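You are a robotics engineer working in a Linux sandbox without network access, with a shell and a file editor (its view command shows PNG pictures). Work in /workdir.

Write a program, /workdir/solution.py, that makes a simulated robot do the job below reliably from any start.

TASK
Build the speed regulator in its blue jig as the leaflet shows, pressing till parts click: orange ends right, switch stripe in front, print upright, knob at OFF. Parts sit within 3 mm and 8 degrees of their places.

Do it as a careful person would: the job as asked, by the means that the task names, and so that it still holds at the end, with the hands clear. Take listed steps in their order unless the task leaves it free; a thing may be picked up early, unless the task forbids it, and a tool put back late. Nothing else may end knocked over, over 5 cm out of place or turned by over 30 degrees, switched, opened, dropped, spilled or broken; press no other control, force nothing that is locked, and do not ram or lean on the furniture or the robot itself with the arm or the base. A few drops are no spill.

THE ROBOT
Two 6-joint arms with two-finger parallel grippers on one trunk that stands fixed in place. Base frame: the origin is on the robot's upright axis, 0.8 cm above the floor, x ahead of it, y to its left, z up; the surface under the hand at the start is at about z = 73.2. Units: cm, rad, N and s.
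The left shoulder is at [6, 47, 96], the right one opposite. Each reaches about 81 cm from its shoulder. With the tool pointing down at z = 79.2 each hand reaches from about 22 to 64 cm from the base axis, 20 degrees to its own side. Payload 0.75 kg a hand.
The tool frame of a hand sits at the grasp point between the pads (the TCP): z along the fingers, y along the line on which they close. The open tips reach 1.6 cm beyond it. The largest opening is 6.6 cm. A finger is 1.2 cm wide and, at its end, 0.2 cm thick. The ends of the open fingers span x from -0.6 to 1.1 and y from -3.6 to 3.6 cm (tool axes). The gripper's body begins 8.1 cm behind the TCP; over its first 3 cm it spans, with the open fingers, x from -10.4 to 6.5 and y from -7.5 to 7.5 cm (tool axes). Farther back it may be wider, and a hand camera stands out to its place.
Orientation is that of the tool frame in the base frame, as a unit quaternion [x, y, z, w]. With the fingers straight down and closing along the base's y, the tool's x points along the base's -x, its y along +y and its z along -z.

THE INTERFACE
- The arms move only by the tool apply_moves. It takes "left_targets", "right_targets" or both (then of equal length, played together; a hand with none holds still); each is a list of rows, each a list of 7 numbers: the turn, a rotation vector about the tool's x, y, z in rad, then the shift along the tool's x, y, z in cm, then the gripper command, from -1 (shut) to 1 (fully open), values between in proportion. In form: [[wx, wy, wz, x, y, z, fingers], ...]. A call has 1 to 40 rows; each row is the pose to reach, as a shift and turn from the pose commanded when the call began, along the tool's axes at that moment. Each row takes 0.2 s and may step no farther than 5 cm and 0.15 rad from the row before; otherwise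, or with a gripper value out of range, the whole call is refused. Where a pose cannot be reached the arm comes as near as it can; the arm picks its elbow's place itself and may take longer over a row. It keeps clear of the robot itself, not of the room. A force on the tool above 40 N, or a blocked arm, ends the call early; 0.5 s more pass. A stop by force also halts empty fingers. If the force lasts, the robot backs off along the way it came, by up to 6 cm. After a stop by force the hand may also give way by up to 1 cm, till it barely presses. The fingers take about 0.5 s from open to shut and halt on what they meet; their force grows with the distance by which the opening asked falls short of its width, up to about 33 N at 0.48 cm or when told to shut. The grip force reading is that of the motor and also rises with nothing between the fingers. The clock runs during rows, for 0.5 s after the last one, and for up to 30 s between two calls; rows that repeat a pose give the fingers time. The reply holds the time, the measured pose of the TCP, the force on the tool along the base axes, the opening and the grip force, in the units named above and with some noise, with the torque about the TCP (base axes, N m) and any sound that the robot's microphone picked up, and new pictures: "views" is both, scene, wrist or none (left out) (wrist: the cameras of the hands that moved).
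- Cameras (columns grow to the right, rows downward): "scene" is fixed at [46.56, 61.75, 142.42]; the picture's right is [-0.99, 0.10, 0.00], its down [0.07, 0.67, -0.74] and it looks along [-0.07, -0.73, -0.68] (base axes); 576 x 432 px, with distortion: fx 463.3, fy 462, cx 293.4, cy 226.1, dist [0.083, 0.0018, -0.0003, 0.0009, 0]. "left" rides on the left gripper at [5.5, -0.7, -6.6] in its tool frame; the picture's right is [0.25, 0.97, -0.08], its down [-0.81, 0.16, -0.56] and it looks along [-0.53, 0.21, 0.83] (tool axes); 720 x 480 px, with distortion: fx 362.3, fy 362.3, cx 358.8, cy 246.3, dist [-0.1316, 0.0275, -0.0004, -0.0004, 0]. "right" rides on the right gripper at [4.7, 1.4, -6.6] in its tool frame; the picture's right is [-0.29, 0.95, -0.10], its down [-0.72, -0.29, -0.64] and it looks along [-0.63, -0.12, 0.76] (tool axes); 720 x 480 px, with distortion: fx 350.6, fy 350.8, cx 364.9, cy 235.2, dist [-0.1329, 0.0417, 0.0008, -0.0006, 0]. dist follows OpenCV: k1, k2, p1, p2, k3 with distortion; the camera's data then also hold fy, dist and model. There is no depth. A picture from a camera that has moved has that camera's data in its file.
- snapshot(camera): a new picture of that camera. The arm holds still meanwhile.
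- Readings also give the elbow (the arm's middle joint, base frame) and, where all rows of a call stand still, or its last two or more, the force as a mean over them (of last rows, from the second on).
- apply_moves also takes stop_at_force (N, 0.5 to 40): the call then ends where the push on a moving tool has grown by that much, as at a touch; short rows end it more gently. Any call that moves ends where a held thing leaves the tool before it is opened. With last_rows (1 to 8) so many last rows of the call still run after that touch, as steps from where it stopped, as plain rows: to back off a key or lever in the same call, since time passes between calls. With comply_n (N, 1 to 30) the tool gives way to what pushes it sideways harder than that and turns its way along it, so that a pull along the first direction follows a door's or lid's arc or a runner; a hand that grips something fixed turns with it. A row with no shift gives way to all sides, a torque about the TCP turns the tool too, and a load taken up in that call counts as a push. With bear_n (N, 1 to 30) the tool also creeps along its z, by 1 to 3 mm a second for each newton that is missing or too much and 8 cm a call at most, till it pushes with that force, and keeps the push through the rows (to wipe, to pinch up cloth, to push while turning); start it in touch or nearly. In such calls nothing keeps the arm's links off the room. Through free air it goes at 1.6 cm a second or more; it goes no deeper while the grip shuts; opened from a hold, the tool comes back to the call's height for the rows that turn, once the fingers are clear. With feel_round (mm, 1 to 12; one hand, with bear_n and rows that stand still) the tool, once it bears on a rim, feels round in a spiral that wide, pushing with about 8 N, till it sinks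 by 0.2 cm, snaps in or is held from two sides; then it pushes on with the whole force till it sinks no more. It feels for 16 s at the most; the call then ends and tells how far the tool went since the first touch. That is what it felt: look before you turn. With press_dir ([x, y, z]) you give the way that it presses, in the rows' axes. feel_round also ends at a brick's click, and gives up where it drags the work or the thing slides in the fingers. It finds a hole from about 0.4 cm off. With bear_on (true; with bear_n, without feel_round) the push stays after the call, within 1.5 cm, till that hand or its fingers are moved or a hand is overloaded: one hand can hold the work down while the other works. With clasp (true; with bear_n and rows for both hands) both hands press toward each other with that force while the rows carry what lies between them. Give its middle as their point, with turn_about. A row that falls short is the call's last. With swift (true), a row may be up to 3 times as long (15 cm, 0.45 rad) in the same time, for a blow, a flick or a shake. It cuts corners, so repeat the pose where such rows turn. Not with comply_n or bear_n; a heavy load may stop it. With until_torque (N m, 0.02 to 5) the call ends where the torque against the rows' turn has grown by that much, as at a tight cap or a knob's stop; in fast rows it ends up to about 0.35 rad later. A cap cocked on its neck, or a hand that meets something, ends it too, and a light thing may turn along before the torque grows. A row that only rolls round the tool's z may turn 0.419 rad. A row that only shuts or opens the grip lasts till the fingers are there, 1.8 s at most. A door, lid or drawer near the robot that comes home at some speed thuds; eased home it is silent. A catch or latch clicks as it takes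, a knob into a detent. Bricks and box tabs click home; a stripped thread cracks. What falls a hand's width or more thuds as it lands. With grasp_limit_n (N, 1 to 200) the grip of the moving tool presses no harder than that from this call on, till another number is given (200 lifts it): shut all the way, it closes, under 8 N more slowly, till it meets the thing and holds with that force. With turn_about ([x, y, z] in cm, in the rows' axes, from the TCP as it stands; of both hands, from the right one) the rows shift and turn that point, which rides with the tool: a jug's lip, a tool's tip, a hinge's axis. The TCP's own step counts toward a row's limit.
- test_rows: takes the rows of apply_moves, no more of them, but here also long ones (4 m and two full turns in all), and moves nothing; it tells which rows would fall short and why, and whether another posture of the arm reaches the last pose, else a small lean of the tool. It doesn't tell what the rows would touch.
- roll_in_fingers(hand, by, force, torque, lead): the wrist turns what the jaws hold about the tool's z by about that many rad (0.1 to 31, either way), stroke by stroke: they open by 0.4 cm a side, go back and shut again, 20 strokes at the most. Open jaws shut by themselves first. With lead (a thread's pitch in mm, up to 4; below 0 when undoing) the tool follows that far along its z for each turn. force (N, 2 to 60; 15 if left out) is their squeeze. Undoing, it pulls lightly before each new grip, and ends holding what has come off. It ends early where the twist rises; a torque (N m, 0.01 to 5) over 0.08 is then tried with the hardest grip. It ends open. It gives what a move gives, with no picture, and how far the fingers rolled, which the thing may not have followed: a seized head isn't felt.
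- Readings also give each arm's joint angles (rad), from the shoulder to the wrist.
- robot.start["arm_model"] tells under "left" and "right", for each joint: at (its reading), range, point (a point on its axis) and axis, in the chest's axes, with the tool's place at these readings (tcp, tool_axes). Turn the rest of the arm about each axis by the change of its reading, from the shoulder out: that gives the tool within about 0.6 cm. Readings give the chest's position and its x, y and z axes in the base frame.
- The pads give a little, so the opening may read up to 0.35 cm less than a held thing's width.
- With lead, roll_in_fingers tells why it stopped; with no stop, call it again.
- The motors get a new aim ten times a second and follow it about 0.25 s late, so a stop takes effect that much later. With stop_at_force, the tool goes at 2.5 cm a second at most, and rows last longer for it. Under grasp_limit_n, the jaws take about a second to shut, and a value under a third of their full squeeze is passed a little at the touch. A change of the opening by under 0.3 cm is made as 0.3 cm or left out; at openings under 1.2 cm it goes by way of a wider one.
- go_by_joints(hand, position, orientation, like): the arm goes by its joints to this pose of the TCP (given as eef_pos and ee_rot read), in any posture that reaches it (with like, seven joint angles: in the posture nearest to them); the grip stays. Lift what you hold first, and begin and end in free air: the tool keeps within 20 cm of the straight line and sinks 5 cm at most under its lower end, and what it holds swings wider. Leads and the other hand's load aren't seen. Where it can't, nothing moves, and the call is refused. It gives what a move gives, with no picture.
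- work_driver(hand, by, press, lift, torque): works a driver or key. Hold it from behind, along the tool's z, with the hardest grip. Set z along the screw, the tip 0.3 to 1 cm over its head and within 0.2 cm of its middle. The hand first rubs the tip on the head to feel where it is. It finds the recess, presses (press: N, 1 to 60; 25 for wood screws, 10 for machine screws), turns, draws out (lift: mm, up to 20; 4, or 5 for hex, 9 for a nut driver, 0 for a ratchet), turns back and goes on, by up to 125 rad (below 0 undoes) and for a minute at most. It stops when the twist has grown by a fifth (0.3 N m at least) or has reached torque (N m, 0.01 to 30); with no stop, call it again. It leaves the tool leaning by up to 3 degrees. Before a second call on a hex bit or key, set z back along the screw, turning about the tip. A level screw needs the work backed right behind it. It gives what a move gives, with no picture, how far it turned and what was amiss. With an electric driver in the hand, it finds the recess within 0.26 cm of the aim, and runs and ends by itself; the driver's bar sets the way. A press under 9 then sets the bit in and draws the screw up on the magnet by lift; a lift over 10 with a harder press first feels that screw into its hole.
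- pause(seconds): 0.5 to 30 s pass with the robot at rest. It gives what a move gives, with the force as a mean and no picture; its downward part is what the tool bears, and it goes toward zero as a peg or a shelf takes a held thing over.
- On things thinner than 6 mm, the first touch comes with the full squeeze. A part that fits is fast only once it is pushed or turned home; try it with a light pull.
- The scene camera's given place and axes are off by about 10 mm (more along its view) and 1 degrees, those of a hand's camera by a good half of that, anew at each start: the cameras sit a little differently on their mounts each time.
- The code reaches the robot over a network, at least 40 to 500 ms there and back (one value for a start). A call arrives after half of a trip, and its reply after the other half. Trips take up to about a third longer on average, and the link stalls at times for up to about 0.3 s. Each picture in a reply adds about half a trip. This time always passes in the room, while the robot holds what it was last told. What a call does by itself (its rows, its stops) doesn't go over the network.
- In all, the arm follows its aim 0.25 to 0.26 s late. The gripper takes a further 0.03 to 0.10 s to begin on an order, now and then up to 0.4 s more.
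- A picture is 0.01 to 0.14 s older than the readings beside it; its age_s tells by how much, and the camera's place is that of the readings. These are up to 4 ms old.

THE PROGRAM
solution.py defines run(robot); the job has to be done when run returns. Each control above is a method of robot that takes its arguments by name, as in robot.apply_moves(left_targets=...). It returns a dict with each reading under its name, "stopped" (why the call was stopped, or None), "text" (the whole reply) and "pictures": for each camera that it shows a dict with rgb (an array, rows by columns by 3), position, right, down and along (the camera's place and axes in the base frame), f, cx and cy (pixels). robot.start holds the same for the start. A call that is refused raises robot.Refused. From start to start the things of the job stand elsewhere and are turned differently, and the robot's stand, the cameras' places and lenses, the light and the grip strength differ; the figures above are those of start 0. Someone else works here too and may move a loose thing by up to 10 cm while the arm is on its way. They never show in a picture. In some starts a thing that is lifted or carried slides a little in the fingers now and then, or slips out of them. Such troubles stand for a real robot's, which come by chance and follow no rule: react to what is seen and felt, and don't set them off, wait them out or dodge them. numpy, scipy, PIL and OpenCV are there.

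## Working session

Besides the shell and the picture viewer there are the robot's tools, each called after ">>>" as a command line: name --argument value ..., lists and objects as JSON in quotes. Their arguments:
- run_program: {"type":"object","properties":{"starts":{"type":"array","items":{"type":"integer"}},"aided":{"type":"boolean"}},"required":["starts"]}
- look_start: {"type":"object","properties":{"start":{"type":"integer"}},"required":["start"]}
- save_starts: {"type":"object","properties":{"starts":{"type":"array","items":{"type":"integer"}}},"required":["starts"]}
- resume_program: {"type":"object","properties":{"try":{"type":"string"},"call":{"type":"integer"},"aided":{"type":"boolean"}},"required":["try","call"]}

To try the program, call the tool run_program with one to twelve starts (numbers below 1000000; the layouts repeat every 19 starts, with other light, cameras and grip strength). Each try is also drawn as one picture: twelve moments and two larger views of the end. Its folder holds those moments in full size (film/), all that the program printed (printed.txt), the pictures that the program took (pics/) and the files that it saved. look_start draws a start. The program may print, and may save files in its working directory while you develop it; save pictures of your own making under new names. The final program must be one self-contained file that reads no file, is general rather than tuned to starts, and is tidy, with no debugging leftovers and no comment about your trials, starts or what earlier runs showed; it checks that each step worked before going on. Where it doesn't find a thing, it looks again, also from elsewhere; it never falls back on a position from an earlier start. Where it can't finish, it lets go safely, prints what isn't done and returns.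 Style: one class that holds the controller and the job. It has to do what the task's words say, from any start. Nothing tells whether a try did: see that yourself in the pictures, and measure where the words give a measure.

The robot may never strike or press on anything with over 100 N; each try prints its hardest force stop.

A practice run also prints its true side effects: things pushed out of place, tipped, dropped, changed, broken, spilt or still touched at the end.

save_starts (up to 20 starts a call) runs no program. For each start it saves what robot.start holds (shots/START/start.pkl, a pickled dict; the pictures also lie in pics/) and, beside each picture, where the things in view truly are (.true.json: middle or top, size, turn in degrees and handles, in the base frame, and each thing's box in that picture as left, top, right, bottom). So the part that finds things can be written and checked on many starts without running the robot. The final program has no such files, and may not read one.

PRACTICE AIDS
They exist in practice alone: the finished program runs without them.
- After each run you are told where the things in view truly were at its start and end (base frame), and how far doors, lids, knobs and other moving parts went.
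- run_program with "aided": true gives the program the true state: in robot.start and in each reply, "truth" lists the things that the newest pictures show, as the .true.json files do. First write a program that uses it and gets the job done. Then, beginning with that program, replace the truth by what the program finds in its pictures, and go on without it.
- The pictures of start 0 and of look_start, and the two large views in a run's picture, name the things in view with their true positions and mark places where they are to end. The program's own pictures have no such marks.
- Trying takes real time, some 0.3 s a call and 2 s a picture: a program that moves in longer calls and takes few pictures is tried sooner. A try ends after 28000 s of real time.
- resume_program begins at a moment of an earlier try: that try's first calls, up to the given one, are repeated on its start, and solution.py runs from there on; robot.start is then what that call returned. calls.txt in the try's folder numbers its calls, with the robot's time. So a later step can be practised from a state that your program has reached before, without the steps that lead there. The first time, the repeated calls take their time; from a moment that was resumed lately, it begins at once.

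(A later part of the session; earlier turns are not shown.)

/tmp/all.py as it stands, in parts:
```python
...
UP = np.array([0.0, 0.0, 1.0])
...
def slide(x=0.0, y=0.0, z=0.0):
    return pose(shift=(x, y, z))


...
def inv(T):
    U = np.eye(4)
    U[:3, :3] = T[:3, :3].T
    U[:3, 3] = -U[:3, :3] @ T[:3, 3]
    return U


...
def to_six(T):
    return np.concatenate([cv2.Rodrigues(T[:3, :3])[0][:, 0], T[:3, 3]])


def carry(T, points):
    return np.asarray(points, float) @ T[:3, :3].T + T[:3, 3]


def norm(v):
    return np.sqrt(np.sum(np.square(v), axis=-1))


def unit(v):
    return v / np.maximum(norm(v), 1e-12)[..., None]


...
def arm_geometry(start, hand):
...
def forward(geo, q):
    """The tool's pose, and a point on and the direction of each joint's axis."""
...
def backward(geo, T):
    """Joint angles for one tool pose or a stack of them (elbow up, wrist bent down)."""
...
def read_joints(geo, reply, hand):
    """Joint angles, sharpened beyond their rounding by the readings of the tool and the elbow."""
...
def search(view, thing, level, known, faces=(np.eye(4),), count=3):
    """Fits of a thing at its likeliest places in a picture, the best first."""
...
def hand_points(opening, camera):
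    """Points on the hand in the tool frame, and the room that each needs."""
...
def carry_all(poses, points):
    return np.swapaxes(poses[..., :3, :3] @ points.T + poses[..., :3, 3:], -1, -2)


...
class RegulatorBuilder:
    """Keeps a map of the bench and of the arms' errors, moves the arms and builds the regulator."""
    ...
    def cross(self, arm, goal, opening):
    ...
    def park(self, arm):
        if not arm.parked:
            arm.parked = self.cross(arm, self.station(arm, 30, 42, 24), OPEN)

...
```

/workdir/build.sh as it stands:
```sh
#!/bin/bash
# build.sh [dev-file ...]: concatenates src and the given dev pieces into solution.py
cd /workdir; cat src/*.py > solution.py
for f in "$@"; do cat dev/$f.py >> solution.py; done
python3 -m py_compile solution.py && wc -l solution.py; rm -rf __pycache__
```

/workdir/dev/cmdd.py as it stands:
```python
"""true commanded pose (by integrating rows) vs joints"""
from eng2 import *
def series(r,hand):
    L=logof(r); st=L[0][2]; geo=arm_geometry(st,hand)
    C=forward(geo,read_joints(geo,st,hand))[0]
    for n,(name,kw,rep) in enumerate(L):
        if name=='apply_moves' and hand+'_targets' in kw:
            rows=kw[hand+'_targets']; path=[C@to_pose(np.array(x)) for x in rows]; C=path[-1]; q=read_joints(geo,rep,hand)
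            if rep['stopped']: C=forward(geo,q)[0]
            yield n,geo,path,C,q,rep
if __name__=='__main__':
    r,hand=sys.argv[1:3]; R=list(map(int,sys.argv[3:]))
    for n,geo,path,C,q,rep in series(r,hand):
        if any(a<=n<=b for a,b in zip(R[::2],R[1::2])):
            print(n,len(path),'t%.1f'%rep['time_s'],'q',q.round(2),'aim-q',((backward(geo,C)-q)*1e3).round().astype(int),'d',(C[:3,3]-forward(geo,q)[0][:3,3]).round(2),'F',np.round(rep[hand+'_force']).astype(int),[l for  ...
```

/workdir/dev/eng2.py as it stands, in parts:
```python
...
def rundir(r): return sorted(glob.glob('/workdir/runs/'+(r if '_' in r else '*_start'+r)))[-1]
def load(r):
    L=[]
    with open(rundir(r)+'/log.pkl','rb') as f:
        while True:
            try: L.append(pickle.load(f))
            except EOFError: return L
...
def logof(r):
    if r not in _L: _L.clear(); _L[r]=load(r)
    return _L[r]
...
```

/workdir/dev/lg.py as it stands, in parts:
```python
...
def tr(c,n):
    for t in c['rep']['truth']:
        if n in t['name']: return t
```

```bash
cd /workdir/dev && export OMP_NUM_THREADS=1 OPENBLAS_NUM_THREADS=1 && cat > tru.py <<'E'
from eng2 import *
r,name=sys.argv[1:3]; R=list(map(int,sys.argv[3:])); L=logof(r); last=None
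for a,b in zip(R[::2],R[1::2]):
  for n in range(a,min(b+1,len(L))):
    s=[(t['centre'],t['yaw'],t['tilt'],t['foot_top_z'][0]) for t in L[n][2].get('truth',[]) if name in t['name']]
    if s!=last: print(n,L[n][0][:4],*s,L[n][2].get('heard') or '')
    last=s
E
python3 tru.py 021_start19 knob 297 323; python3 tru.py 021_start26 knob 262 283;  python3 tru.py 021_start27 knob 306 327; grep -v '\.track\|\.find' ../runs/021_start26/trace.txt | sed -n '/PLAN knob/,$p'
```

```text
297 snap ([48.1, -10.0, 74.1], -79.0, 0, 73.2) 
300 appl ([48.4, -10.0, 74.1], -79.0, 0, 73.3) 
302 appl ([48.3, -10.1, 75.5], -79.0, 0, 74.6) 
303 appl ([50.7, -1.6, 81.4], 161.0, 41, 79.6) 
304 appl ([52.0, 3.1, 81.8], -96.0, 0, 80.9) 
306 appl ([51.9, 3.1, 80.0], -95.0, 0, 79.1) 
307 appl ([52.1, 3.0, 80.1], -96.0, 0, 79.2) 
308 appl ([52.0, 3.2, 80.6], -95.0, 1, 79.7) 
309 appl ([51.8, 3.2, 80.3], -95.0, 0, 79.4) 
310 appl ([51.9, 3.1, 80.2], -95.0, 0, 79.3) 
311 appl ([52.1, 3.0, 80.4], -96.0, 1, 79.5) 
312 appl ([52.1, 3.1, 80.3], -95.0, 0, 79.4) 
314 appl ([52.3, 3.4, 79.9], -96.0, 5, 78.9) 
315 appl ([52.1, 3.2, 79.1], -101.0, 7, 78.0) 
316 appl ([52.1, 3.2, 78.9], -101.0, 6, 77.9) 
317 appl ([52.1, 3.1, 78.8], -101.0, 5, 77.8) 
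318 appl ([52.1, 3.1, 78.8], -101.0, 2, 77.9) snap
319 appl ([52.1, 3.1, 78.9], -101.0, 1, 78.0) 
320 appl ([52.0, 3.1, 78.8], -101.0, 0, 78.0) 
262 appl ([42.9, -22.4, 75.8], -111.0, 0, 74.9) 
265 appl ([42.9, -22.5, 75.8], -111.0, 0, 74.9) 
267 appl ([42.8, -22.5, 77.2], -111.0, 1, 76.4) 
268 appl ([51.7, -8.6, 83.4], -101.0, 0, 82.5) 
270 appl ([51.6, -8.7, 81.8], -102.0, 1, 80.9) 
271 appl ([51.7, -8.6, 82.4], -102.0, 0, 81.5) 
272 appl ([51.6, -8.5, 82.1], -102.0, 1, 81.2) 
273 appl ([51.6, -8.6, 82.1], -102.0, 1, 81.2) 
275 appl ([51.7, -8.5, 80.6], -102.0, 1, 79.7) 
276 appl ([51.7, -8.5, 80.6], -102.0, 0, 79.7) 
277 appl ([51.7, -8.5, 80.6], -102.0, 1, 79.7) 
278 appl ([51.7, -8.5, 80.5], -102.0, 0, 79.6) snap
279 appl ([51.7, -8.5, 80.6], -102.0, 0, 79.7) 
280 appl ([51.7, -8.6, 80.5], -101.0, 0, 79.7) 
306 snap ([41.9, -12.5, 75.4], -92.0, 0, 74.5) 
309 appl ([41.8, -12.4, 75.4], -92.0, 0, 74.6) 
311 appl ([41.8, -12.6, 77.0], -92.0, 0, 76.1) 
312 appl ([54.4, -4.7, 83.0], -99.0, 0, 82.1) 
314 appl ([54.2, -4.9, 81.6], -99.0, 0, 80.8) 
315 appl ([54.3, -5.0, 81.6], -99.0, 0, 80.7) 
316 appl ([54.3, -4.9, 81.6], -99.0, 0, 80.8) 
317 snap ([54.3, -4.9, 81.6], -99.0, 0, 80.7) 
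318 appl ([54.4, -4.9, 80.2], -99.0, 0, 79.4) 
319 appl ([54.4, -4.9, 80.2], -99.0, 1, 79.3) 
320 appl ([54.4, -4.9, 80.2], -99.0, 0, 79.3) 
322 appl ([54.4, -4.9, 80.1], -99.0, 0, 79.2) snap
323 appl ([54.4, -4.9, 80.1], -99.0, 0, 79.3) 
257 PLAN knob [.0 .0 -110.6][42.65 -22.39 .00] right cost 1.4 w 2.8 lean -4 seat
259   track backpl None 0.89 0.56 0.07 [-.1 .0 .2][-.06 .05 .04]
259   track knob True 0.85 0.86 1.00 [.2 .4 -.9][-.02 .02 -.11]
261   track knob True 0.85 0.87 1.00 [.8 .6 -1.2][-.07 .03 -.10]
263   descend x2  [.07 -.06 -.06]
264     nudge tipz 0.47 [-.08 .01 -.33] F [0 1 2] w 4.19
265     grip tipz 0.44  F [-1 -0 2] w 2.65
266   load 0.73 [1.1 .9 -1.4][-.06 .06 -.09] -> [.5 .5 -1.4][-.02 .02 .00] 
269   load [.0 .0 .8]
273   descend x4  [-.01 -.02 .03]
274   load [.0 .0 .8]
274   track backpl None 0.16 0.15 0.04 [.0 -.0 .8][.01 -.15 -.01]
275     nudge [-.0 .4 -.1][-.17 .02 .10] [.07 .17 -1.47] F [1 0 9] w 2.65
278    !! None {'heard': 'snap'} w 2.65
278   press True 13/-.02 11/-.01 17/-.13 [.0 .2 .2][-.12 .01 -.02] [4 3 16]
280     grip [.2 .5 .2][-.26 .13 .62]  F [2 2 1] w 3.65
283   track knob True 0.83 0.88 1.00 [-2.7 -3.8 3.2][.00 .11 -.30]
283  CHECK knob None True [-2.2 -3.1 2.5][-.03 .03 -.09]
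```

```bash
cd /workdir/dev && export OMP_NUM_THREADS=1 OPENBLAS_NUM_THREADS=1 && python3 cmdd.py 021_start26 right 268 282 | cut -c1-130; cat desc.py; python3 - <<'E'
from eng2 import *
# drift between a move's reply and the next picture
for r in ('021_start26','021_start19'):
    L=logof(r); st=L[0][2]; D=[]
    for n in range(30,len(L)):
        if L[n][0]=='snapshot' and L[n-1][0]=='apply_moves':
            h=L[n][1]['camera']; geo=arm_geometry(st,h)
            def cam(p): 
                T=np.eye(4); T[:3,:3]=np.array([p['right'],p['down'],p['along']]).T; T[:3,3]=p['position']; return T
            m=inv(forward(geo,read_joints(geo,st,h))[0])@cam(st['pictures'][h])
            D.append((cam(L[n][2]['pictures'][h])@inv(m))[:3,3]-L[n-1][2][h+'_eef_pos'])
    D=np.array(D); print(D.mean(0),D.std(0),np.sort(norm(D))[-8:])
E
```

```text
268 17 t506.8 q [ 0.7   1.01  0.64  0.    1.41 -0.15] aim-q [  0  -4  14  -1 -10  -2] d [-0.06 -0.05 -0.17] F [-7 -6  0] []
270 8 t509.8 q [ 0.7   1.02  0.67  0.01  1.38 -0.14] aim-q [  1  -3  20   7 -13  -4] d [-0.25  0.04 -0.38] F [2 2 0] []
271 9 t512.2 q [ 0.7   1.01  0.67  0.01  1.38 -0.15] aim-q [  2   3  17   6 -10  -2] d [-0.32  0.01 -0.66] F [2 0 1] []
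272 8 t514.4 q [ 0.7   1.02  0.66  0.01  1.38 -0.14] aim-q [  0  -1  22   6 -16  -5] d [-0.22 -0.04 -0.59] F [2 2 1] []
273 9 t516.8 q [ 0.7   1.02  0.67  0.01  1.38 -0.14] aim-q [  3   0  19   2 -14  -4] d [-0.26  0.03 -0.58] F [1 0 1] []
275 9 t520.0 q [ 0.7   1.03  0.68  0.01  1.34 -0.14] aim-q [  1   0  29   2 -19  -4] d [-0.34 -0.14 -0.88] F [1 0 9] []
276 3 t521.2 q [ 0.7   1.03  0.68  0.01  1.34 -0.15] aim-q [  1   7  30   2 -16  -1] d [-0.48 -0.27 -1.34] F [ 2  2 13] []
277 3 t522.4 q [ 0.7   1.03  0.68  0.01  1.34 -0.15] aim-q [  1  14  33   1 -19  -1] d [-0.56 -0.35 -1.83] F [-5 -4 10] []
278 3 t523.6 q [ 0.7   1.03  0.69  0.01  1.34 -0.15] aim-q [  1  20  32   3 -15  -1] d [-0.7  -0.44 -2.18] F [ 4  3 16] ['heard: s
279 4 t525.0 q [ 0.7   1.03  0.69  0.01  1.34 -0.15] aim-q [ -1 -21  11   3 -10  -1] d [0.17 0.16 0.97] F [0 0 0] []
280 4 t526.6 q [ 0.7   1.03  0.67  0.01  1.35 -0.15] aim-q [  0 -21  29   0 -22   1] d [0.04 0.01 0.42] F [2 2 1] []
281 5 t528.2 q [ 0.7   1.01  0.63  0.01  1.42 -0.15] aim-q [ -1 -43   9   2  -9   1] d [0.32 0.25 2.34] F [-1  0 -2] []
282 3 t529.5 q [ 0.7   0.98  0.58  0.01  1.49 -0.15] aim-q [ -2 -46   8   0  -9   1] d [0.34 0.16 2.56] F [-1  0 -3] []
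from cmdd import *
import re
for r in sys.argv[1:]:
    D=[(int(m[1]),int(m[2])) for m in re.finditer(r'^(\d+) +descend x(\d+)',open(rundir(r)+'/trace.txt').read(),re.M)]
    S={n:(h,geo,path,C,q) for h in('left','right') for n,geo,path,C,q,rep in series(r,h)}
    for n,k in D:
        if k<4: continue
        h,geo=S[n][:2]; lag=np.array([backward(geo,S[i][3])-S[i][4] for i in range(n-k+1,n+1)])*1e3
        d=np.array([S[i][3][:3,3]-forward(geo,S[i][4])[0][:3,3] for i in range(n-k+1,n+1)])
        way=(backward(geo,S[n][2][-1])-backward(geo,S[n][2][-6]))*1e3
        print(n,k,h[0],S[n][4][1:5].round(2),'way',way.round().astype(int),'lag',lag.mean(0).round().astype(int),'sd',lag.std(0,ddof=1).round(1),'xyz sd',d.std(0,ddof=1).round(2))
[0.009 0.004 0.012] [0.026 0.019 0.026] [0.061 0.062 0.062 0.064 0.067 0.07  0.071 0.092]
[0.008 0.003 0.011] [0.021 0.024 0.024] [0.051 0.051 0.053 0.065 0.073 0.075 0.131 0.143]
```

```bash
cd /workdir && cat > dev/x_base.py <<'E'
def run(robot):
    b=RegulatorBuilder(robot); arm=b.arms[0]; b.park(b.arms[1])
    origin=inv(forward(arm.geo,arm.q)[0])
    for q in ([1.148,0.579,1.766,-0.445,0.852,-1.08],[1.08,0.52,1.92,-0.57,0.58,-1.52]):
      T=forward(arm.geo,np.array(q))[0]
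      for g in (1,-1):
        path=[forward(arm.geo,p)[0] for p in np.linspace(arm.q,backward(arm.geo,slide(z=8)@T),6)[1:]]+[slide(z=z)@T for z in (1,0,-1,-2,-3)]
        print(g,robot.test_rows(left_targets=[[*map(float,to_six(origin@U)),g] for U in path])['text'])
      p,room=hand_points(.6,arm.mount[:3,3]); P=carry(T,p); P=P[room>0]; print(P[np.argsort(P[:,0]+P[:,2])[:4]].round(1))
E
./build.sh x_base
```

```text
1664 solution.py
```

>>> run_program --starts '[27]' --aided true

```text
start 27: the program ran to its end; ended at 4 s after 5 calls; force stops 0; side effects: none; picture: runs/022_start27/film.png
truly, at the start (base frame, cm): regulator backplate middle [65.4, 14.5, 76.6], turned -105.0 degrees; circuit board middle [47.7, 19.3, 75.4], turned -121.0 degrees; yellow capacitor middle [37.4, -3.9, 75.3], turned -141.0 degrees; red capacitor middle [52.9, -31.2, 75.4], turned -96.0 degrees; blue capacitor middle [51.2, -38.1, 75.5], turned 96.0 degrees; rotary switch middle [38.1, -21.7, 76.5], turned -86.0 degrees; regulator cover middle [54.7, -23.6, 75.7], turned -105.0 degrees; regulator knob middle [41.9, -12.5, 75.4], turned -92.0 degrees
truly, at the end (base frame, cm): regulator backplate middle [65.4, 14.5, 76.6], turned -105.0 degrees; circuit board middle [47.7, 19.3, 75.4], turned -121.0 degrees; yellow capacitor middle [37.4, -3.9, 75.3], turned -141.0 degrees; red capacitor middle [52.9, -31.2, 75.4], turned -96.0 degrees; blue capacitor middle [51.2, -38.1, 75.5], turned 96.0 degrees; rotary switch middle [38.1, -21.7, 76.5], turned -86.0 degrees; regulator cover middle [54.7, -23.6, 75.7], turned -105.0 degrees; regulator knob middle [41.9, -12.5, 75.4], turned -92.0 degrees
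1 left hand would fall short: row 9, 10 (row 9: the arm would meet the robot's body; short by 0.6 cm and 0.0 rad; no clear posture reaches the last pose from here; it does with the tool turned by [0.209, 0.14, 0.087] rad about the base axes)
-1 left hand would fall short: row 9, 10 (row 9: the arm would meet the robot's body; short by 0.6 cm and 0.0 rad; no clear posture reaches the last pose from here; it does with the tool turned by [0.209, 0.14, 0.087] rad about the base axes)
[[14.8 10.  81.9]
 [16.2  7.9 82. ]
 [16.7 11.3 82.6]
 [17.6  5.9 82.2]]
1 left hand would fall short: row 9, 10 (row 9: the arm would meet the robot's body; short by 1.2 cm and 0.0 rad; no clear posture reaches the last pose from here; it does with the tool turned by [-0.192, 0.175, -0.087] rad about the base axes)
-1 left hand would fall short: row 9, 10 (row 9: the arm would meet the robot's body; short by 1.2 cm and 0.0 rad; no clear posture reaches the last pose from here; it does with the tool turned by [-0.192, 0.175, -0.087] rad about the base axes)
[[18.5 18.5 81. ]
 [18.7 16.  81.1]
 [18.9 13.5 81.3]
 [19.  11.  81.4]]
```

```bash
cd /workdir/dev && export OMP_NUM_THREADS=1 OPENBLAS_NUM_THREADS=1 && python3 - <<'E'
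from eng2 import *
import re
D=[x for x in pickle.load(open('/workdir/runs/020_start0/tr.pkl','rb')) if 'every row' in x[2] or "robot's body" in x[2]]
Ts=[T for h,T,t in D]; ok=['every' in t for h,T,t in D]
geo=arm_geometry(logof('021_start27')[0][2],'left')
for q,z in (([1.148,0.579,1.766,-0.445,0.852,-1.08],-1.4),([1.08,0.52,1.92,-0.57,0.58,-1.52],-.8)):
    Ts.append(slide(z=z)@forward(geo,np.array(q))[0]); ok.append(False)
for h,T,t in D:
    m=re.search(r'row (\d+): the arm would meet the robot.s body; short by ([\d.]+)',t)
    if m and int(m[1])>=8: Ts.append(slide(z=3*(11-int(m[1]))+float(m[2]))@T); ok.append(False)
Ts=np.array(Ts); ok=np.array(ok)
res=[]
for my,mz,cx,ry in itertools.product((0,3,5,7.5),(-7.5,-9),(3,5,7),(5,7.5)):
  P=carry_all(Ts,np.array([(-10.4,my,mz),(-10.4,-my,mz),(0,ry,-7.5),(0,-ry,-7.5),(cx,0,-7.5)]))
  for X in np.arange(16,26,.5):
    for Z in np.arange(76,88,.5):
      c=((P[...,0]>X)|(P[...,2]>Z)).all(1)&(Ts[:,0,3]>26.5)
      res.append((int((c&~ok).sum()),int((~c&ok&(Ts[:,0,3]>26.5)).sum()),float(X),float(Z),my,mz,cx,ry))
for r in sorted(res)[:8]: print(r)
for T in Ts[~ok&(Ts[:,0,3]>26.5)]: print(T[:3,3].round(1),'x',T[:3,0].round(1),'z',T[:3,2].round(1),carry(T,(-10.4,0,-8)).round(1))
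E
```

```text
(0, 5, 20.0, 83.0, 3, -9, 7, 5)
(0, 5, 20.0, 83.5, 3, -9, 7, 5)
(0, 5, 21.0, 83.5, 0, -9, 5, 5)
(0, 5, 21.0, 83.5, 0, -7.5, 5, 5)
(0, 5, 21.0, 84.0, 0, -9, 5, 5)
(0, 6, 20.0, 82.5, 3, -7.5, 7, 5)
(0, 6, 20.0, 84.0, 3, -9, 7, 5)
(0, 6, 21.0, 84.5, 0, -9, 5, 5)
[28.3 -7.4 75.6] x [0.8 0.2 0.6] z [ 0.6  0.2 -0.8] [ 15.7 -10.9  76.1]
[ 30.8 -36.6  75.6] x [ 0.6 -0.5  0.6] z [ 0.5 -0.4 -0.8] [ 20.6 -28.3  75.3]
[29.3 24.6 75.6] x [0.9 0.  0.5] z [ 0.5  0.  -0.9] [16.3 24.4 77.5]
[27.3  5.9 75.6] x [0.5 0.7 0.5] z [ 0.3  0.4 -0.9] [19.5 -4.4 77.9]
[27.5 28.3 75.6] x [-0.7 -0.4 -0.6] z [ 0.5  0.3 -0.8] [30.3 30.1 88.3]
[28.3 21.3 75.6] x [0.7 0.5 0.5] z [ 0.4  0.3 -0.9] [17.6 14.1 78. ]
[ 29.  -13.3  75.6] x [-0.7 -0.2 -0.7] z [ 0.7  0.2 -0.7] [ 30.8 -12.8  88.6]
[27.9  7.5 75.6] x [-0.6 -0.4 -0.7] z [ 0.6  0.4 -0.7] [29.2  8.5 88.6]
[28.  14.6 75.6] x [0.9 0.4 0.3] z [ 0.3  0.1 -0.9] [16.8  9.4 79.9]
[27.3 -1.3 75.6] x [ 0.8 -0.5  0.4] z [ 0.3 -0.2 -0.9] [16.7  5.5 79.2]
[28.9  6.2 75.6] x [0.8 0.2 0.6] z [ 0.6  0.1 -0.8] [16.   3.6 75.9]
[26.6 19.3 75.6] x [-0.5 -0.5 -0.7] z [ 0.5  0.5 -0.7] [27.9 20.4 88.6]
[28.6 -8.3 75.6] x [ 0.9 -0.4  0.3] z [ 0.2 -0.1 -1. ] [17.7 -2.9 80.5]
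[29.5 22.  75.6] x [0.8 0.1 0.6] z [ 0.6  0.1 -0.8] [16.6 19.7 75.6]
[26.7  9.3 75.6] x [-0.7 -0.2 -0.7] z [ 0.7  0.2 -0.7] [28.7 10.  88.6]
[28.8 -6.8 75.6] x [ 0.8 -0.4  0.5] z [ 0.4 -0.2 -0.9] [17.4 -0.4 77.3]
[28.4  5.8 75.6] x [0.7 0.4 0.6] z [ 0.5  0.3 -0.8] [16.7 -0.3 75.6]
[29.5 10.6 76.5] x [0.8 0.5 0.3] z [ 0.3  0.1 -0.9] [19.1  3.8 80.8]
[31.6 11.7 76.6] x [0.9 0.1 0.3] z [ 0.3 -0.  -0.9] [19.1 11.  80.5]
[28.3 -7.4 80.8] x [0.8 0.2 0.6] z [ 0.6  0.2 -0.8] [ 15.7 -10.9  81.3]
[ 30.8 -36.6  81.2] x [ 0.6 -0.5  0.6] z [ 0.5 -0.4 -0.8] [ 20.6 -28.3  80.9]
[29.3 24.6 80. ] x [0.9 0.  0.5] z [ 0.5  0.  -0.9] [16.3 24.4 81.9]
[27.3  5.9 78.2] x [0.5 0.7 0.5] z [ 0.3  0.4 -0.9] [19.5 -4.4 80.5]
[27.5 28.3 76.7] x [-0.7 -0.4 -0.6] z [ 0.5  0.3 -0.8] [30.3 30.1 89.4]
[28.3 21.3 79.1] x [0.7 0.5 0.5] z [ 0.4  0.3 -0.9] [17.6 14.1 81.5]
[ 29.  -13.3  76. ] x [-0.7 -0.2 -0.7] z [ 0.7  0.2 -0.7] [ 30.8 -12.8  89. ]
[27.9  7.5 77.2] x [-0.6 -0.4 -0.7] z [ 0.6  0.4 -0.7] [29.2  8.5 90.2]
[28.  14.6 76.9] x [0.9 0.4 0.3] z [ 0.3  0.1 -0.9] [16.8  9.4 81.2]
[27.3 -1.3 77.5] x [ 0.8 -0.5  0.4] z [ 0.3 -0.2 -0.9] [16.7  5.5 81.1]
[28.9  6.2 81.1] x [0.8 0.2 0.6] z [ 0.6  0.1 -0.8] [16.   3.6 81.4]
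[26.6 19.3 79. ] x [-0.5 -0.5 -0.7] z [ 0.5  0.5 -0.7] [27.9 20.4 92. ]
[28.6 -8.3 76.3] x [ 0.9 -0.4  0.3] z [ 0.2 -0.1 -1. ] [17.7 -2.9 81.2]
[29.5 22.  81.8] x [0.8 0.1 0.6] z [ 0.6  0.1 -0.8] [16.6 19.7 81.8]
[26.7  9.3 81.4] x [-0.7 -0.2 -0.7] z [ 0.7  0.2 -0.7] [28.7 10.  94.4]
[28.8 -6.8 79.7] x [ 0.8 -0.4  0.5] z [ 0.4 -0.2 -0.9] [17.4 -0.4 81.4]
[28.4  5.8 81.4] x [0.7 0.4 0.6] z [ 0.5  0.3 -0.8] [16.7 -0.3 81.4]
```

```bash
cd /workdir/dev && export OMP_NUM_THREADS=1 OPENBLAS_NUM_THREADS=1 && cat > desc2.py <<'E'
from cmdd import *
import re
A=[];W=[]
for r in sys.argv[1:]:
    D=[(int(m[1]),int(m[2])) for m in re.finditer(r'^(\d+) +descend x(\d+)  \[',open(rundir(r)+'/trace.txt').read(),re.M)]
    S={n:(h,geo,path,C,q) for h in('left','right') for n,geo,path,C,q,rep in series(r,h)}
    for n,k in D:
        if k<3: continue
        h,geo=S[n][:2]; T=forward(geo,S[n][4])[0]; rad=unit((T[:3,3]-geo.shoulder)*(1,1,0)); B=np.array([rad,np.cross(UP,rad),UP])
        d=np.array([B@(forward(geo,S[i][4])[0][:3,3]-S[i][3][:3,3]) for i in range(n-k+1,n+1)])
        way=(backward(geo,S[n][2][-1])-backward(geo,S[n][2][-5]))*1e3
        A.append(d[0]-d[1:].mean(0)); W.append(d[1:].std(0,ddof=1))
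        print(r[-2:],n,k,h[0],'q3 %.2f'%S[n][4][2],'way',way.round().astype(int),'first',A[-1].round(2),'sd',W[-1].round(2))
A=np.array(A); print(A.mean(0),A.std(0),np.sqrt(np.mean(np.square(W),0)))
E
python3 desc2.py 021_start19 021_start26 021_start27
```

```text
19 59 6 l q3 0.73 way [  3  15   7   4 -15  -7] first [0.15 0.04 0.3 ] sd [0.09 0.07 0.15]
19 88 8 r q3 0.68 way [ -3  14   7   4 -16  -6] first [-0.03  0.04 -0.02] sd [0.15 0.1  0.18]
19 94 5 r q3 0.70 way [ -3  14   7   4 -16  -7] first [ 0.06  0.02 -0.18] sd [0.16 0.07 0.17]
19 111 3 l q3 0.98 way [  8  16  -7   4 -16 -11] first [0.14 0.05 0.02] sd [0.1  0.05 0.1 ]
19 152 3 l q3 0.99 way [  3  16  -7  -4 -16   3] first [-0.14 -0.05  0.06] sd [0.04 0.12 0.09]
19 161 3 l q3 0.69 way [  3  13   7   4 -17  -5] first [0.06 0.02 0.13] sd [0.03 0.04 0.02]
19 202 3 l q3 0.76 way [  3  16  -6   5 -13  -9] first [ 0.03 -0.09 -0.08] sd [0.   0.   0.03]
19 251 8 l q3 0.76 way [  3  14   7   4 -15  -7] first [ 0.09 -0.03 -0.12] sd [0.18 0.1  0.23]
19 281 6 l q3 0.76 way [  3  14   7   4 -15  -7] first [0.1  0.09 0.13] sd [0.13 0.08 0.17]
19 312 7 r q3 0.59 way [ -3  10  10  -4 -20  11] first [0.07 0.04 0.07] sd [0.06 0.11 0.13]
26 108 4 r q3 0.89 way [  3  12   7  -4 -19   3] first [0.01 0.03 0.12] sd [0.08 0.02 0.06]
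26 134 7 r q3 0.70 way [  3  11   8   4 -19 -11] first [0.01 0.03 0.11] sd [0.14 0.08 0.17]
26 159 6 r q3 0.69 way [  3  11   8   4 -19 -11] first [-0.07  0.11 -0.17] sd [0.08 0.1  0.16]
26 165 5 r q3 0.70 way [  3  11   8   4 -19 -11] first [-0.19 -0.06 -0.27] sd [0.1  0.07 0.09]
26 273 4 r q3 0.67 way [  3   7  17   4 -24  -3] first [-0.04 -0.02 -0.23] sd [0.03 0.05 0.05]
27 30 3 l q3 0.70 way [  3  14   6  -4 -17   3] first [ 0.05 -0.04  0.04] sd [0.14 0.01 0.26]
27 82 3 r q3 0.92 way [  3  16  -7   4 -14  -8] first [ 0.06 -0.08  0.04] sd [0.06 0.05 0.03]
27 110 3 r q3 0.99 way [  3  16  -7   5 -15  -7] first [ 0.12 -0.15  0.11] sd [0.05 0.04 0.03]
27 122 6 r q3 0.75 way [  3  14   7   4 -16  -7] first [-0.02  0.03  0.06] sd [0.11 0.03 0.16]
27 166 3 r q3 0.82 way [  3  12   7   4 -18  -4] first [-0.02  0.05 -0.03] sd [0.02 0.03 0.05]
27 195 6 r q3 0.76 way [  3  16  -7   7 -13 -11] first [ 0.02  0.04 -0.13] sd [0.07 0.11 0.05]
27 217 3 r q3 0.71 way [  3  14   7   4 -15  -8] first [-0.09  0.03  0.02] sd [0.03 0.05 0.09]
27 241 3 r q3 0.66 way [ -3  12   7   4 -18  -4] first [0.07 0.04 0.24] sd [0.01 0.01 0.14]
27 291 4 r q3 0.63 way [ -3  12   7   4 -18  -5] first [ 0.16 -0.05  0.18] sd [0.12 0.09 0.11]
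27 316 3 r q3 0.69 way [ -3   8  14   4 -22 -11] first [0.04 0.06 0.05] sd [0.01 0.04 0.01]
[0.025 0.005 0.018] [0.085 0.061 0.14 ] [0.094 0.069 0.129]
```

```bash
cd /workdir && cat build.sh && wc -l src/*.py && cat src/a_geom.py src/b_solid.py src/c_parts.py
```

```text
#!/bin/bash
# build.sh [dev-file ...]: concatenates src and the given dev pieces into solution.py
cd /workdir; cat src/*.py > solution.py
for f in "$@"; do cat dev/$f.py >> solution.py; done
python3 -m py_compile solution.py && wc -l solution.py; rm -rf __pycache__
   76 src/a_geom.py
   59 src/b_solid.py
  134 src/c_parts.py
  266 src/d_vision.py
   99 src/e_arm.py
  203 src/f_find.py
   63 src/g_plan.py
   15 src/l_consts.py
   26 src/m_class.py
   78 src/n_map.py
  157 src/o_move.py
  205 src/p_see.py
   94 src/q_plan.py
  178 src/r_job.py
    2 src/z_run.py
 1655 total
import itertools
from types import SimpleNamespace as Record

import cv2
import numpy as np
from scipy.spatial.transform import Rotation

# ---------------------------------------------------------------- poses (4 x 4, cm)

UP = np.array([0.0, 0.0, 1.0])


def pose(turn=(0, 0, 0), shift=(0, 0, 0)):
    T = np.eye(4)
    T[:3, :3] = cv2.Rodrigues(np.array(turn, float))[0]
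    T[:3, 3] = shift
    return T


def slide(x=0.0, y=0.0, z=0.0):
    return pose(shift=(x, y, z))


def spin(x=0.0, y=0.0, z=0.0):
    return pose(turn=(x, y, z))


def inv(T):
    U = np.eye(4)
    U[:3, :3] = T[:3, :3].T
    U[:3, 3] = -U[:3, :3] @ T[:3, 3]
    return U


def to_pose(six):
    return pose(six[:3], six[3:6])


def to_six(T):
    return np.concatenate([cv2.Rodrigues(T[:3, :3])[0][:, 0], T[:3, 3]])


def carry(T, points):
    return np.asarray(points, float) @ T[:3, :3].T + T[:3, 3]


def norm(v):
    return np.sqrt(np.sum(np.square(v), axis=-1))


def unit(v):
    return v / np.maximum(norm(v), 1e-12)[..., None]


def yaw_of(T):
    return np.arctan2(T[1, 0] - T[0, 1], T[0, 0] + T[1, 1])


def tilt_of(T):
    return np.arccos(np.clip(T[2, 2], -1, 1))


def adjoint(T):
    """Maps a small motion in the frame T to the same motion in T's parent frame."""
    A = np.zeros((6, 6))
    A[:3, :3] = A[3:, 3:] = T[:3, :3]
    x, y, z = T[:3, 3]
    A[3:, :3] = np.array([[0, -z, y], [z, 0, -x], [-y, x, 0]]) @ T[:3, :3]
    return A


def certainty(turn, shift):
    """Information matrix of a pose known to these standard deviations (rad, cm)."""
    return np.diag(np.concatenate([np.ones(3) * turn, np.ones(3) * shift]) ** -2.0)


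# ---------------------------------------------------------------- solids

def loft(rings, colour, rounding=0.0, lines="all"):
    """Convex solid through rings of corners; lines tells which edges to look for: all, rim or none."""
    rings = np.array(rings, float)
    m, n = rings.shape[:2]
    corners = rings.reshape(-1, 3)
    faces = [list(range(n)), list(range((m - 1) * n, m * n))]
    edges = []
    for j, i in itertools.product(range(m), range(n)):
        a, b = j * n + i, j * n + (i + 1) % n
        edges.append((a, b, 2 + a - n if j else 0, 2 + a if j < m - 1 else 1))
        if j < m - 1:
            faces.append([a, b, b + n, a + n])
            edges.append((b, b + n, 2 + a, 2 + b))
    planes = []
    for face in faces:
        p = corners[face]
        normal = unit(np.cross(p, np.roll(p, -1, 0)).sum(0))
        normal *= np.sign(normal @ (p.mean(0) - corners.mean(0)))
        planes.append([*normal, normal @ p.mean(0)])
    return Record(corners=corners, edges=np.array(edges), planes=np.array(planes),
                  colour=colour, rounding=rounding, lines=lines)


def ring(x, y, half_x, half_y, z):
    return [(x + i * half_x, y + j * half_y, z) for i, j in ((-1, -1), (1, -1), (1, 1), (-1, 1))]


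def block(x, y, half_x, half_y, low, high, colour, bevel=(0, 0, 0), **style):
    """A box; bevel cuts (x, y) off its top on the side that the sign names, down to that depth."""
    cut_x, cut_y, depth = bevel
    rings = [ring(x, y, half_x, half_y, low), ring(x, y, half_x, half_y, high - depth)]
    if depth:
        rings.append(ring(x - cut_x / 2, y - cut_y / 2, half_x - abs(cut_x) / 2, half_y - abs(cut_y) / 2, high))
    return loft(rings, colour, **style)


def drum(x, y, profile, colour, sides=24, **style):
    a = np.arange(sides) * 2 * np.pi / sides
    return loft([np.stack([x + r * np.cos(a), y + r * np.sin(a), 0 * a + z], 1) for r, z in profile],
                colour, **style)


def shape(solids):
    """Joins solids into one rigid shape with common corner, face and edge tables."""
    corner_at = np.cumsum([0] + [len(s.corners) for s in solids])
    face_at = np.cumsum([0] + [len(s.planes) for s in solids])
    lined = [k for k, s in enumerate(solids) if s.lines != "none"]
    return Record(
        solids=solids, corner_at=corner_at, face_at=face_at,
        corners=np.vstack([s.corners for s in solids]),
        planes=np.vstack([s.planes for s in solids]),
        colours=np.vstack([np.tile(s.colour, (len(s.planes), 1)) for s in solids]).astype(float),
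        edges=np.vstack([solids[k].edges + np.repeat([corner_at[k], face_at[k]], 2) for k in lined]),
        creases=np.concatenate([np.full(len(solids[k].edges), solids[k].lines == "all") for k in lined]),
        rounding=np.concatenate([np.full(len(solids[k].edges), solids[k].rounding) for k in lined]))


# ---------------------------------------------------------------- the jig, the parts and the hand
# A part's frame: x toward the orange end, y toward the far side, z up from its foot.

TABLE, DARK, WHITE, GREY = (113, 157, 146), (66, 70, 74), (212, 213, 215), (128, 139, 146)
ORANGE, YELLOW, RED, BLUE = (215, 125, 68), (219, 196, 72), (188, 84, 88), (66, 110, 181)
JIG_BLUE, GREEN, BRASS, STEEL = (80, 127, 178), (68, 116, 82), (152, 137, 76), (172, 190, 182)
IVORY, BLACK = (248, 249, 238), (45, 45, 45)
SIDES = (-1, 1)
ALONG, ACROSS = 0.0, np.pi / 2
RACK_HEIGHT = 1.2                       # a flat part may lie on a rack
TIP = np.array([0.32, 0.0, 1.6])        # middle of the fingers' ends in the tool frame


def mark(x, y, half_x, half_y, z, colour, lines="none"):
    return block(x, y, half_x, half_y, z, z + 0.02, colour, lines=lines)


def finger_section(side, opening, z):
    k = (TIP[2] - z) / 4
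    front, back = 0.82 + 0.8 * k, -0.187 - 1.422 * k
    inner, outer = side * (opening / 2 + 0.01 + 0.389 * k), side * (opening / 2 + 0.17 + 1.747 * k)
    return [(front, inner, z), (front, outer, z), (back, outer, z), (back, inner, z)]


def fingers(opening):
    blades = [loft([finger_section(s, opening, z) for z in (-6, TIP[2])], BLACK, lines="rim") for s in SIDES]
    roots = [block(0, s * (opening / 2 + 3.6), 1.8, 1.9, -7, -3, BLACK, lines="none") for s in SIDES]
    return shape(blades + roots)


def jig_solids():
    solids = [block(0, 0, 8, 4.6, 0, 1, JIG_BLUE, rounding=0.2), mark(7, 0, 0.6, 1.2, 1, ORANGE, "all")]
    for i in SIDES:
        solids.append(block(5.555 * i, 0, 0.305, 2, 1, 1.7, WHITE, (-0.15 * i, 0, 0.23)))
        for j in SIDES:
            solids.append(block(4 * i, 3.155 * j, 0.8, 0.305, 1, 1.7, WHITE, (0, -0.15 * j, 0.23)))
            solids.append(drum(7.1 * i, 3.6 * j, [(0.45, 1), (0.45, 1.25)], STEEL, 6, lines="none"))
    return solids


def backplate_solids():
    solids = [block(0, 0, 5.2, 2.8, 0, 0.55, DARK, lines="rim"), mark(5.05, 0, 0.13, 1.6, 1.02, ORANGE, "all")]
    for i in SIDES:
        solids.append(block(4.89 * i, 0, 0.31, 2.8, 0.55, 1.02, DARK))
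        solids.append(block(0, 2.54 * i, 4.58, 0.26, 0.55, 1.02, DARK))
        solids.append(block(4.72 * i, 0, 0.143, 1.6, 1.02, 1.55, ORANGE if i > 0 else DARK, (0.135 * i, 0, 0.27)))
        solids += [block(3.41 * i, 2.375 * j, 0.7, 0.097, 1.02, 1.55, DARK, (0, 0.12 * j, 0.27)) for j in SIDES]
    return solids + [drum(x, 1.73, [(0.195, 0.55), (0.195, 1.14), (0.1, 1.26)], WHITE, 12, lines="rim")
                     for x in (-3, 1.2)]


def board_solids():
    solids = [block(0, 0, 4.45, 2.15, 0, 0.2, GREEN), block(3.8, 0, 0.5, 1.1, 0.2, 1.79, ORANGE, rounding=0.08)]
    solids += [drum(x, 1.725, [(0.26, 0.2), (0.26, 0.202)], DARK, 12) for x in (-3, 1.2)]
    for i in SIDES:
        solids.append(drum(3.8, 0.55 * i, [(0.3, 1.79), (0.3, 1.9)], STEEL, 6, lines="none"))
        for x, half, colour in ((-3.7, 0.39, YELLOW), (-2.3, 0.49, RED), (0, 1.04, WHITE), (2.2, 0.59, BLUE)):
            solids.append(block(x + i * (half + 0.085), 0, 0.085, 1.21, 0.2, 0.6, colour, (-0.075 * i, 0, 0.145)))
            solids.append(block(x, 1.125 * i, half, 0.085, 0.2, 0.6, colour, (0, -0.075 * i, 0.145)))
    return solids


def capacitor_solids(half, height, colour, ink):
    return [block(0, 0, half, 1, 0, height, colour, rounding=0.07), mark(0, 0, 0.6 * half, 0.42, height, ink)]


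def switch_solids():
    return [block(0, 0, 1, 1, 0, 1.62, GREY, rounding=0.13), mark(0, -0.775, 0.7, 0.19, 1.62, WHITE, "all"),
            drum(0, 0, [(0.5, 1.62), (0.5, 2.19)], BRASS, 16),
            drum(0, 0, [(0.295, 2.19), (0.295, 3.9), (0.21, 4)], STEEL, 16, lines="rim")]


def cover_solids():
    ink = (190, 190, 185)
    digits = [mark(x, y, 0.2, 0.28, 2.38, ink) for x, y in ((-1.5, 1.5), (0, 2.13), (1.5, 1.5), (2.13, 0))]
    words = [mark(-2.55, 0, 0.7, 0.22, 2.38, (212, 185, 180)), mark(-3.6, -1.95, 1.07, 0.17, 2.38, ink),
             mark(3.8, -1.95, 0.75, 0.28, 2.38, ink)]
    return [block(0, 0, 5.2, 2.8, 0, 2.38, IVORY), drum(0, 0, [(0.6, 2.38), (0.6, 2.385)], DARK, 20), *digits, *words]


def knob_solids():
    return [drum(0, 0, [(1.4, 0), (1.4, 1.6), (1.3, 1.7)], DARK, 48), mark(-0.785, 0, 0.595, 0.148, 1.7, WHITE, "all")]


def grip(heading, width, height, floor, x=0.0, tilt=0.0, cost=0.0):
    """A way to hold a part: heading of the closing line, middle of the hold, lowest place for a finger.

    With a tilt of the closing line the hand reaches farther, and the part rights itself between the pads."""
    return Record(axis=spin(z=heading)[:3, 0], width=width, middle=np.array([x, 0.0, height]), floor=floor,
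                  tilt=tilt, cost=cost)


def kind(name, solids, turns=2, either_way=False, clicks=True, **fitting):
    """A kind of thing; turns tells in how many headings its outline is the same.

    A part goes on the thing named base, with its foot at seat. Coming from above it meets the guides
    when it is entry above that. Fingertips, parted by straddle, press it home at the height push."""
    form = shape(solids)
    size = np.ptp(solids[0].corners, axis=0)
    return Record(name=name, form=form, turns=turns, either_way=either_way, clicks=clicks, size=size,
                  height=form.corners[:, 2].max(), radius=norm(form.corners[:, :2]).max(),
                  small=size.max() < 4, **fitting)


def capacitor(name, half, height, x, colour, ink):
    return kind(name + " capacitor", capacitor_solids(half, height, colour, ink), either_way=True,
                base="board", seat=slide(x, 0, 0.2), entry=0.4, push=height, straddle=0,
                grips=[grip(ACROSS, 2.0, 0.65 * height, 0.58), grip(ALONG, 2 * half, height - 0.3, height - 0.8)])


# The leaflet leans back from its foot line, which is its x axis.
LEAFLET = shape([loft([ring(0, 9.7, 21, 9.7, 0), ring(0, 13.6, 21, 0.3, 26.5)], WHITE, lines="rim")])
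RACK = shape([block(0, 0, 7.5, 1.3, -1.2, -0.1, GREY)])
JIG = kind("jig", jig_solids())
PARTS = [
    kind("backplate", backplate_solids(), clicks=False, base="jig", seat=slide(z=1), entry=0.7, push=0.55, straddle=0,
         grips=[*(grip(ACROSS, 5.6, 0.6, 0.2, x, cost=abs(x) / 2) for x in (0, -1.7, 1.7, -3.6, 3.6)),
                *(grip(ALONG, 0.62, 0.85, 0.6, 4.89 * i, cost=3) for i in SIDES)]),
    kind("board", board_solids(), clicks=False, base="backplate", seat=slide(z=0.68), entry=0.87, push=0.2, straddle=0,
         grips=[grip(ACROSS, 2.2, 1.1, 0.6, 3.8), grip(ALONG, 1.0, 1.3, 0.8, 3.8, cost=0.5),
                *(grip(ACROSS, 2.42, 0.45, 0.22, x, cost=3 - x / 4) for x in (0, -2.3, -3.7))]),
    capacitor("yellow", 0.35, 1.5, -3.7, YELLOW, (185, 165, 62)),
    capacitor("red", 0.45, 1.7, -2.3, RED, (203, 128, 130)),
    capacitor("blue", 0.55, 1.9, 2.2, BLUE, (112, 142, 196)),
    kind("switch", switch_solids(), turns=4, base="board", seat=slide(z=0.2), entry=0.4, push=1.64, straddle=1.3,
         grips=[grip(ACROSS, 2.0, 1.05, 0.6), grip(ALONG, 2.0, 1.05, 0.6)]),
    kind("cover", cover_solids(), base="backplate", seat=slide(z=1.02), entry=0.55, push=2.4, straddle=2,
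         grips=[grip(ACROSS, 5.6, 1.4, 0.7 + abs(tilt), x, tilt, abs(x) / 2 + 15 * abs(tilt))
                for x in (0, -2, 2, -3.6, 3.6) for tilt in (0, -0.12, 0.12, -0.24, 0.24)]),
    kind("knob", knob_solids(), turns=36, base="switch", seat=slide(z=2.8), entry=1.2, push=1.72, straddle=1.3,
         grips=[grip(k * np.pi / 12, 2.8, 0.95, 0.35) for k in range(12)]),
]
```

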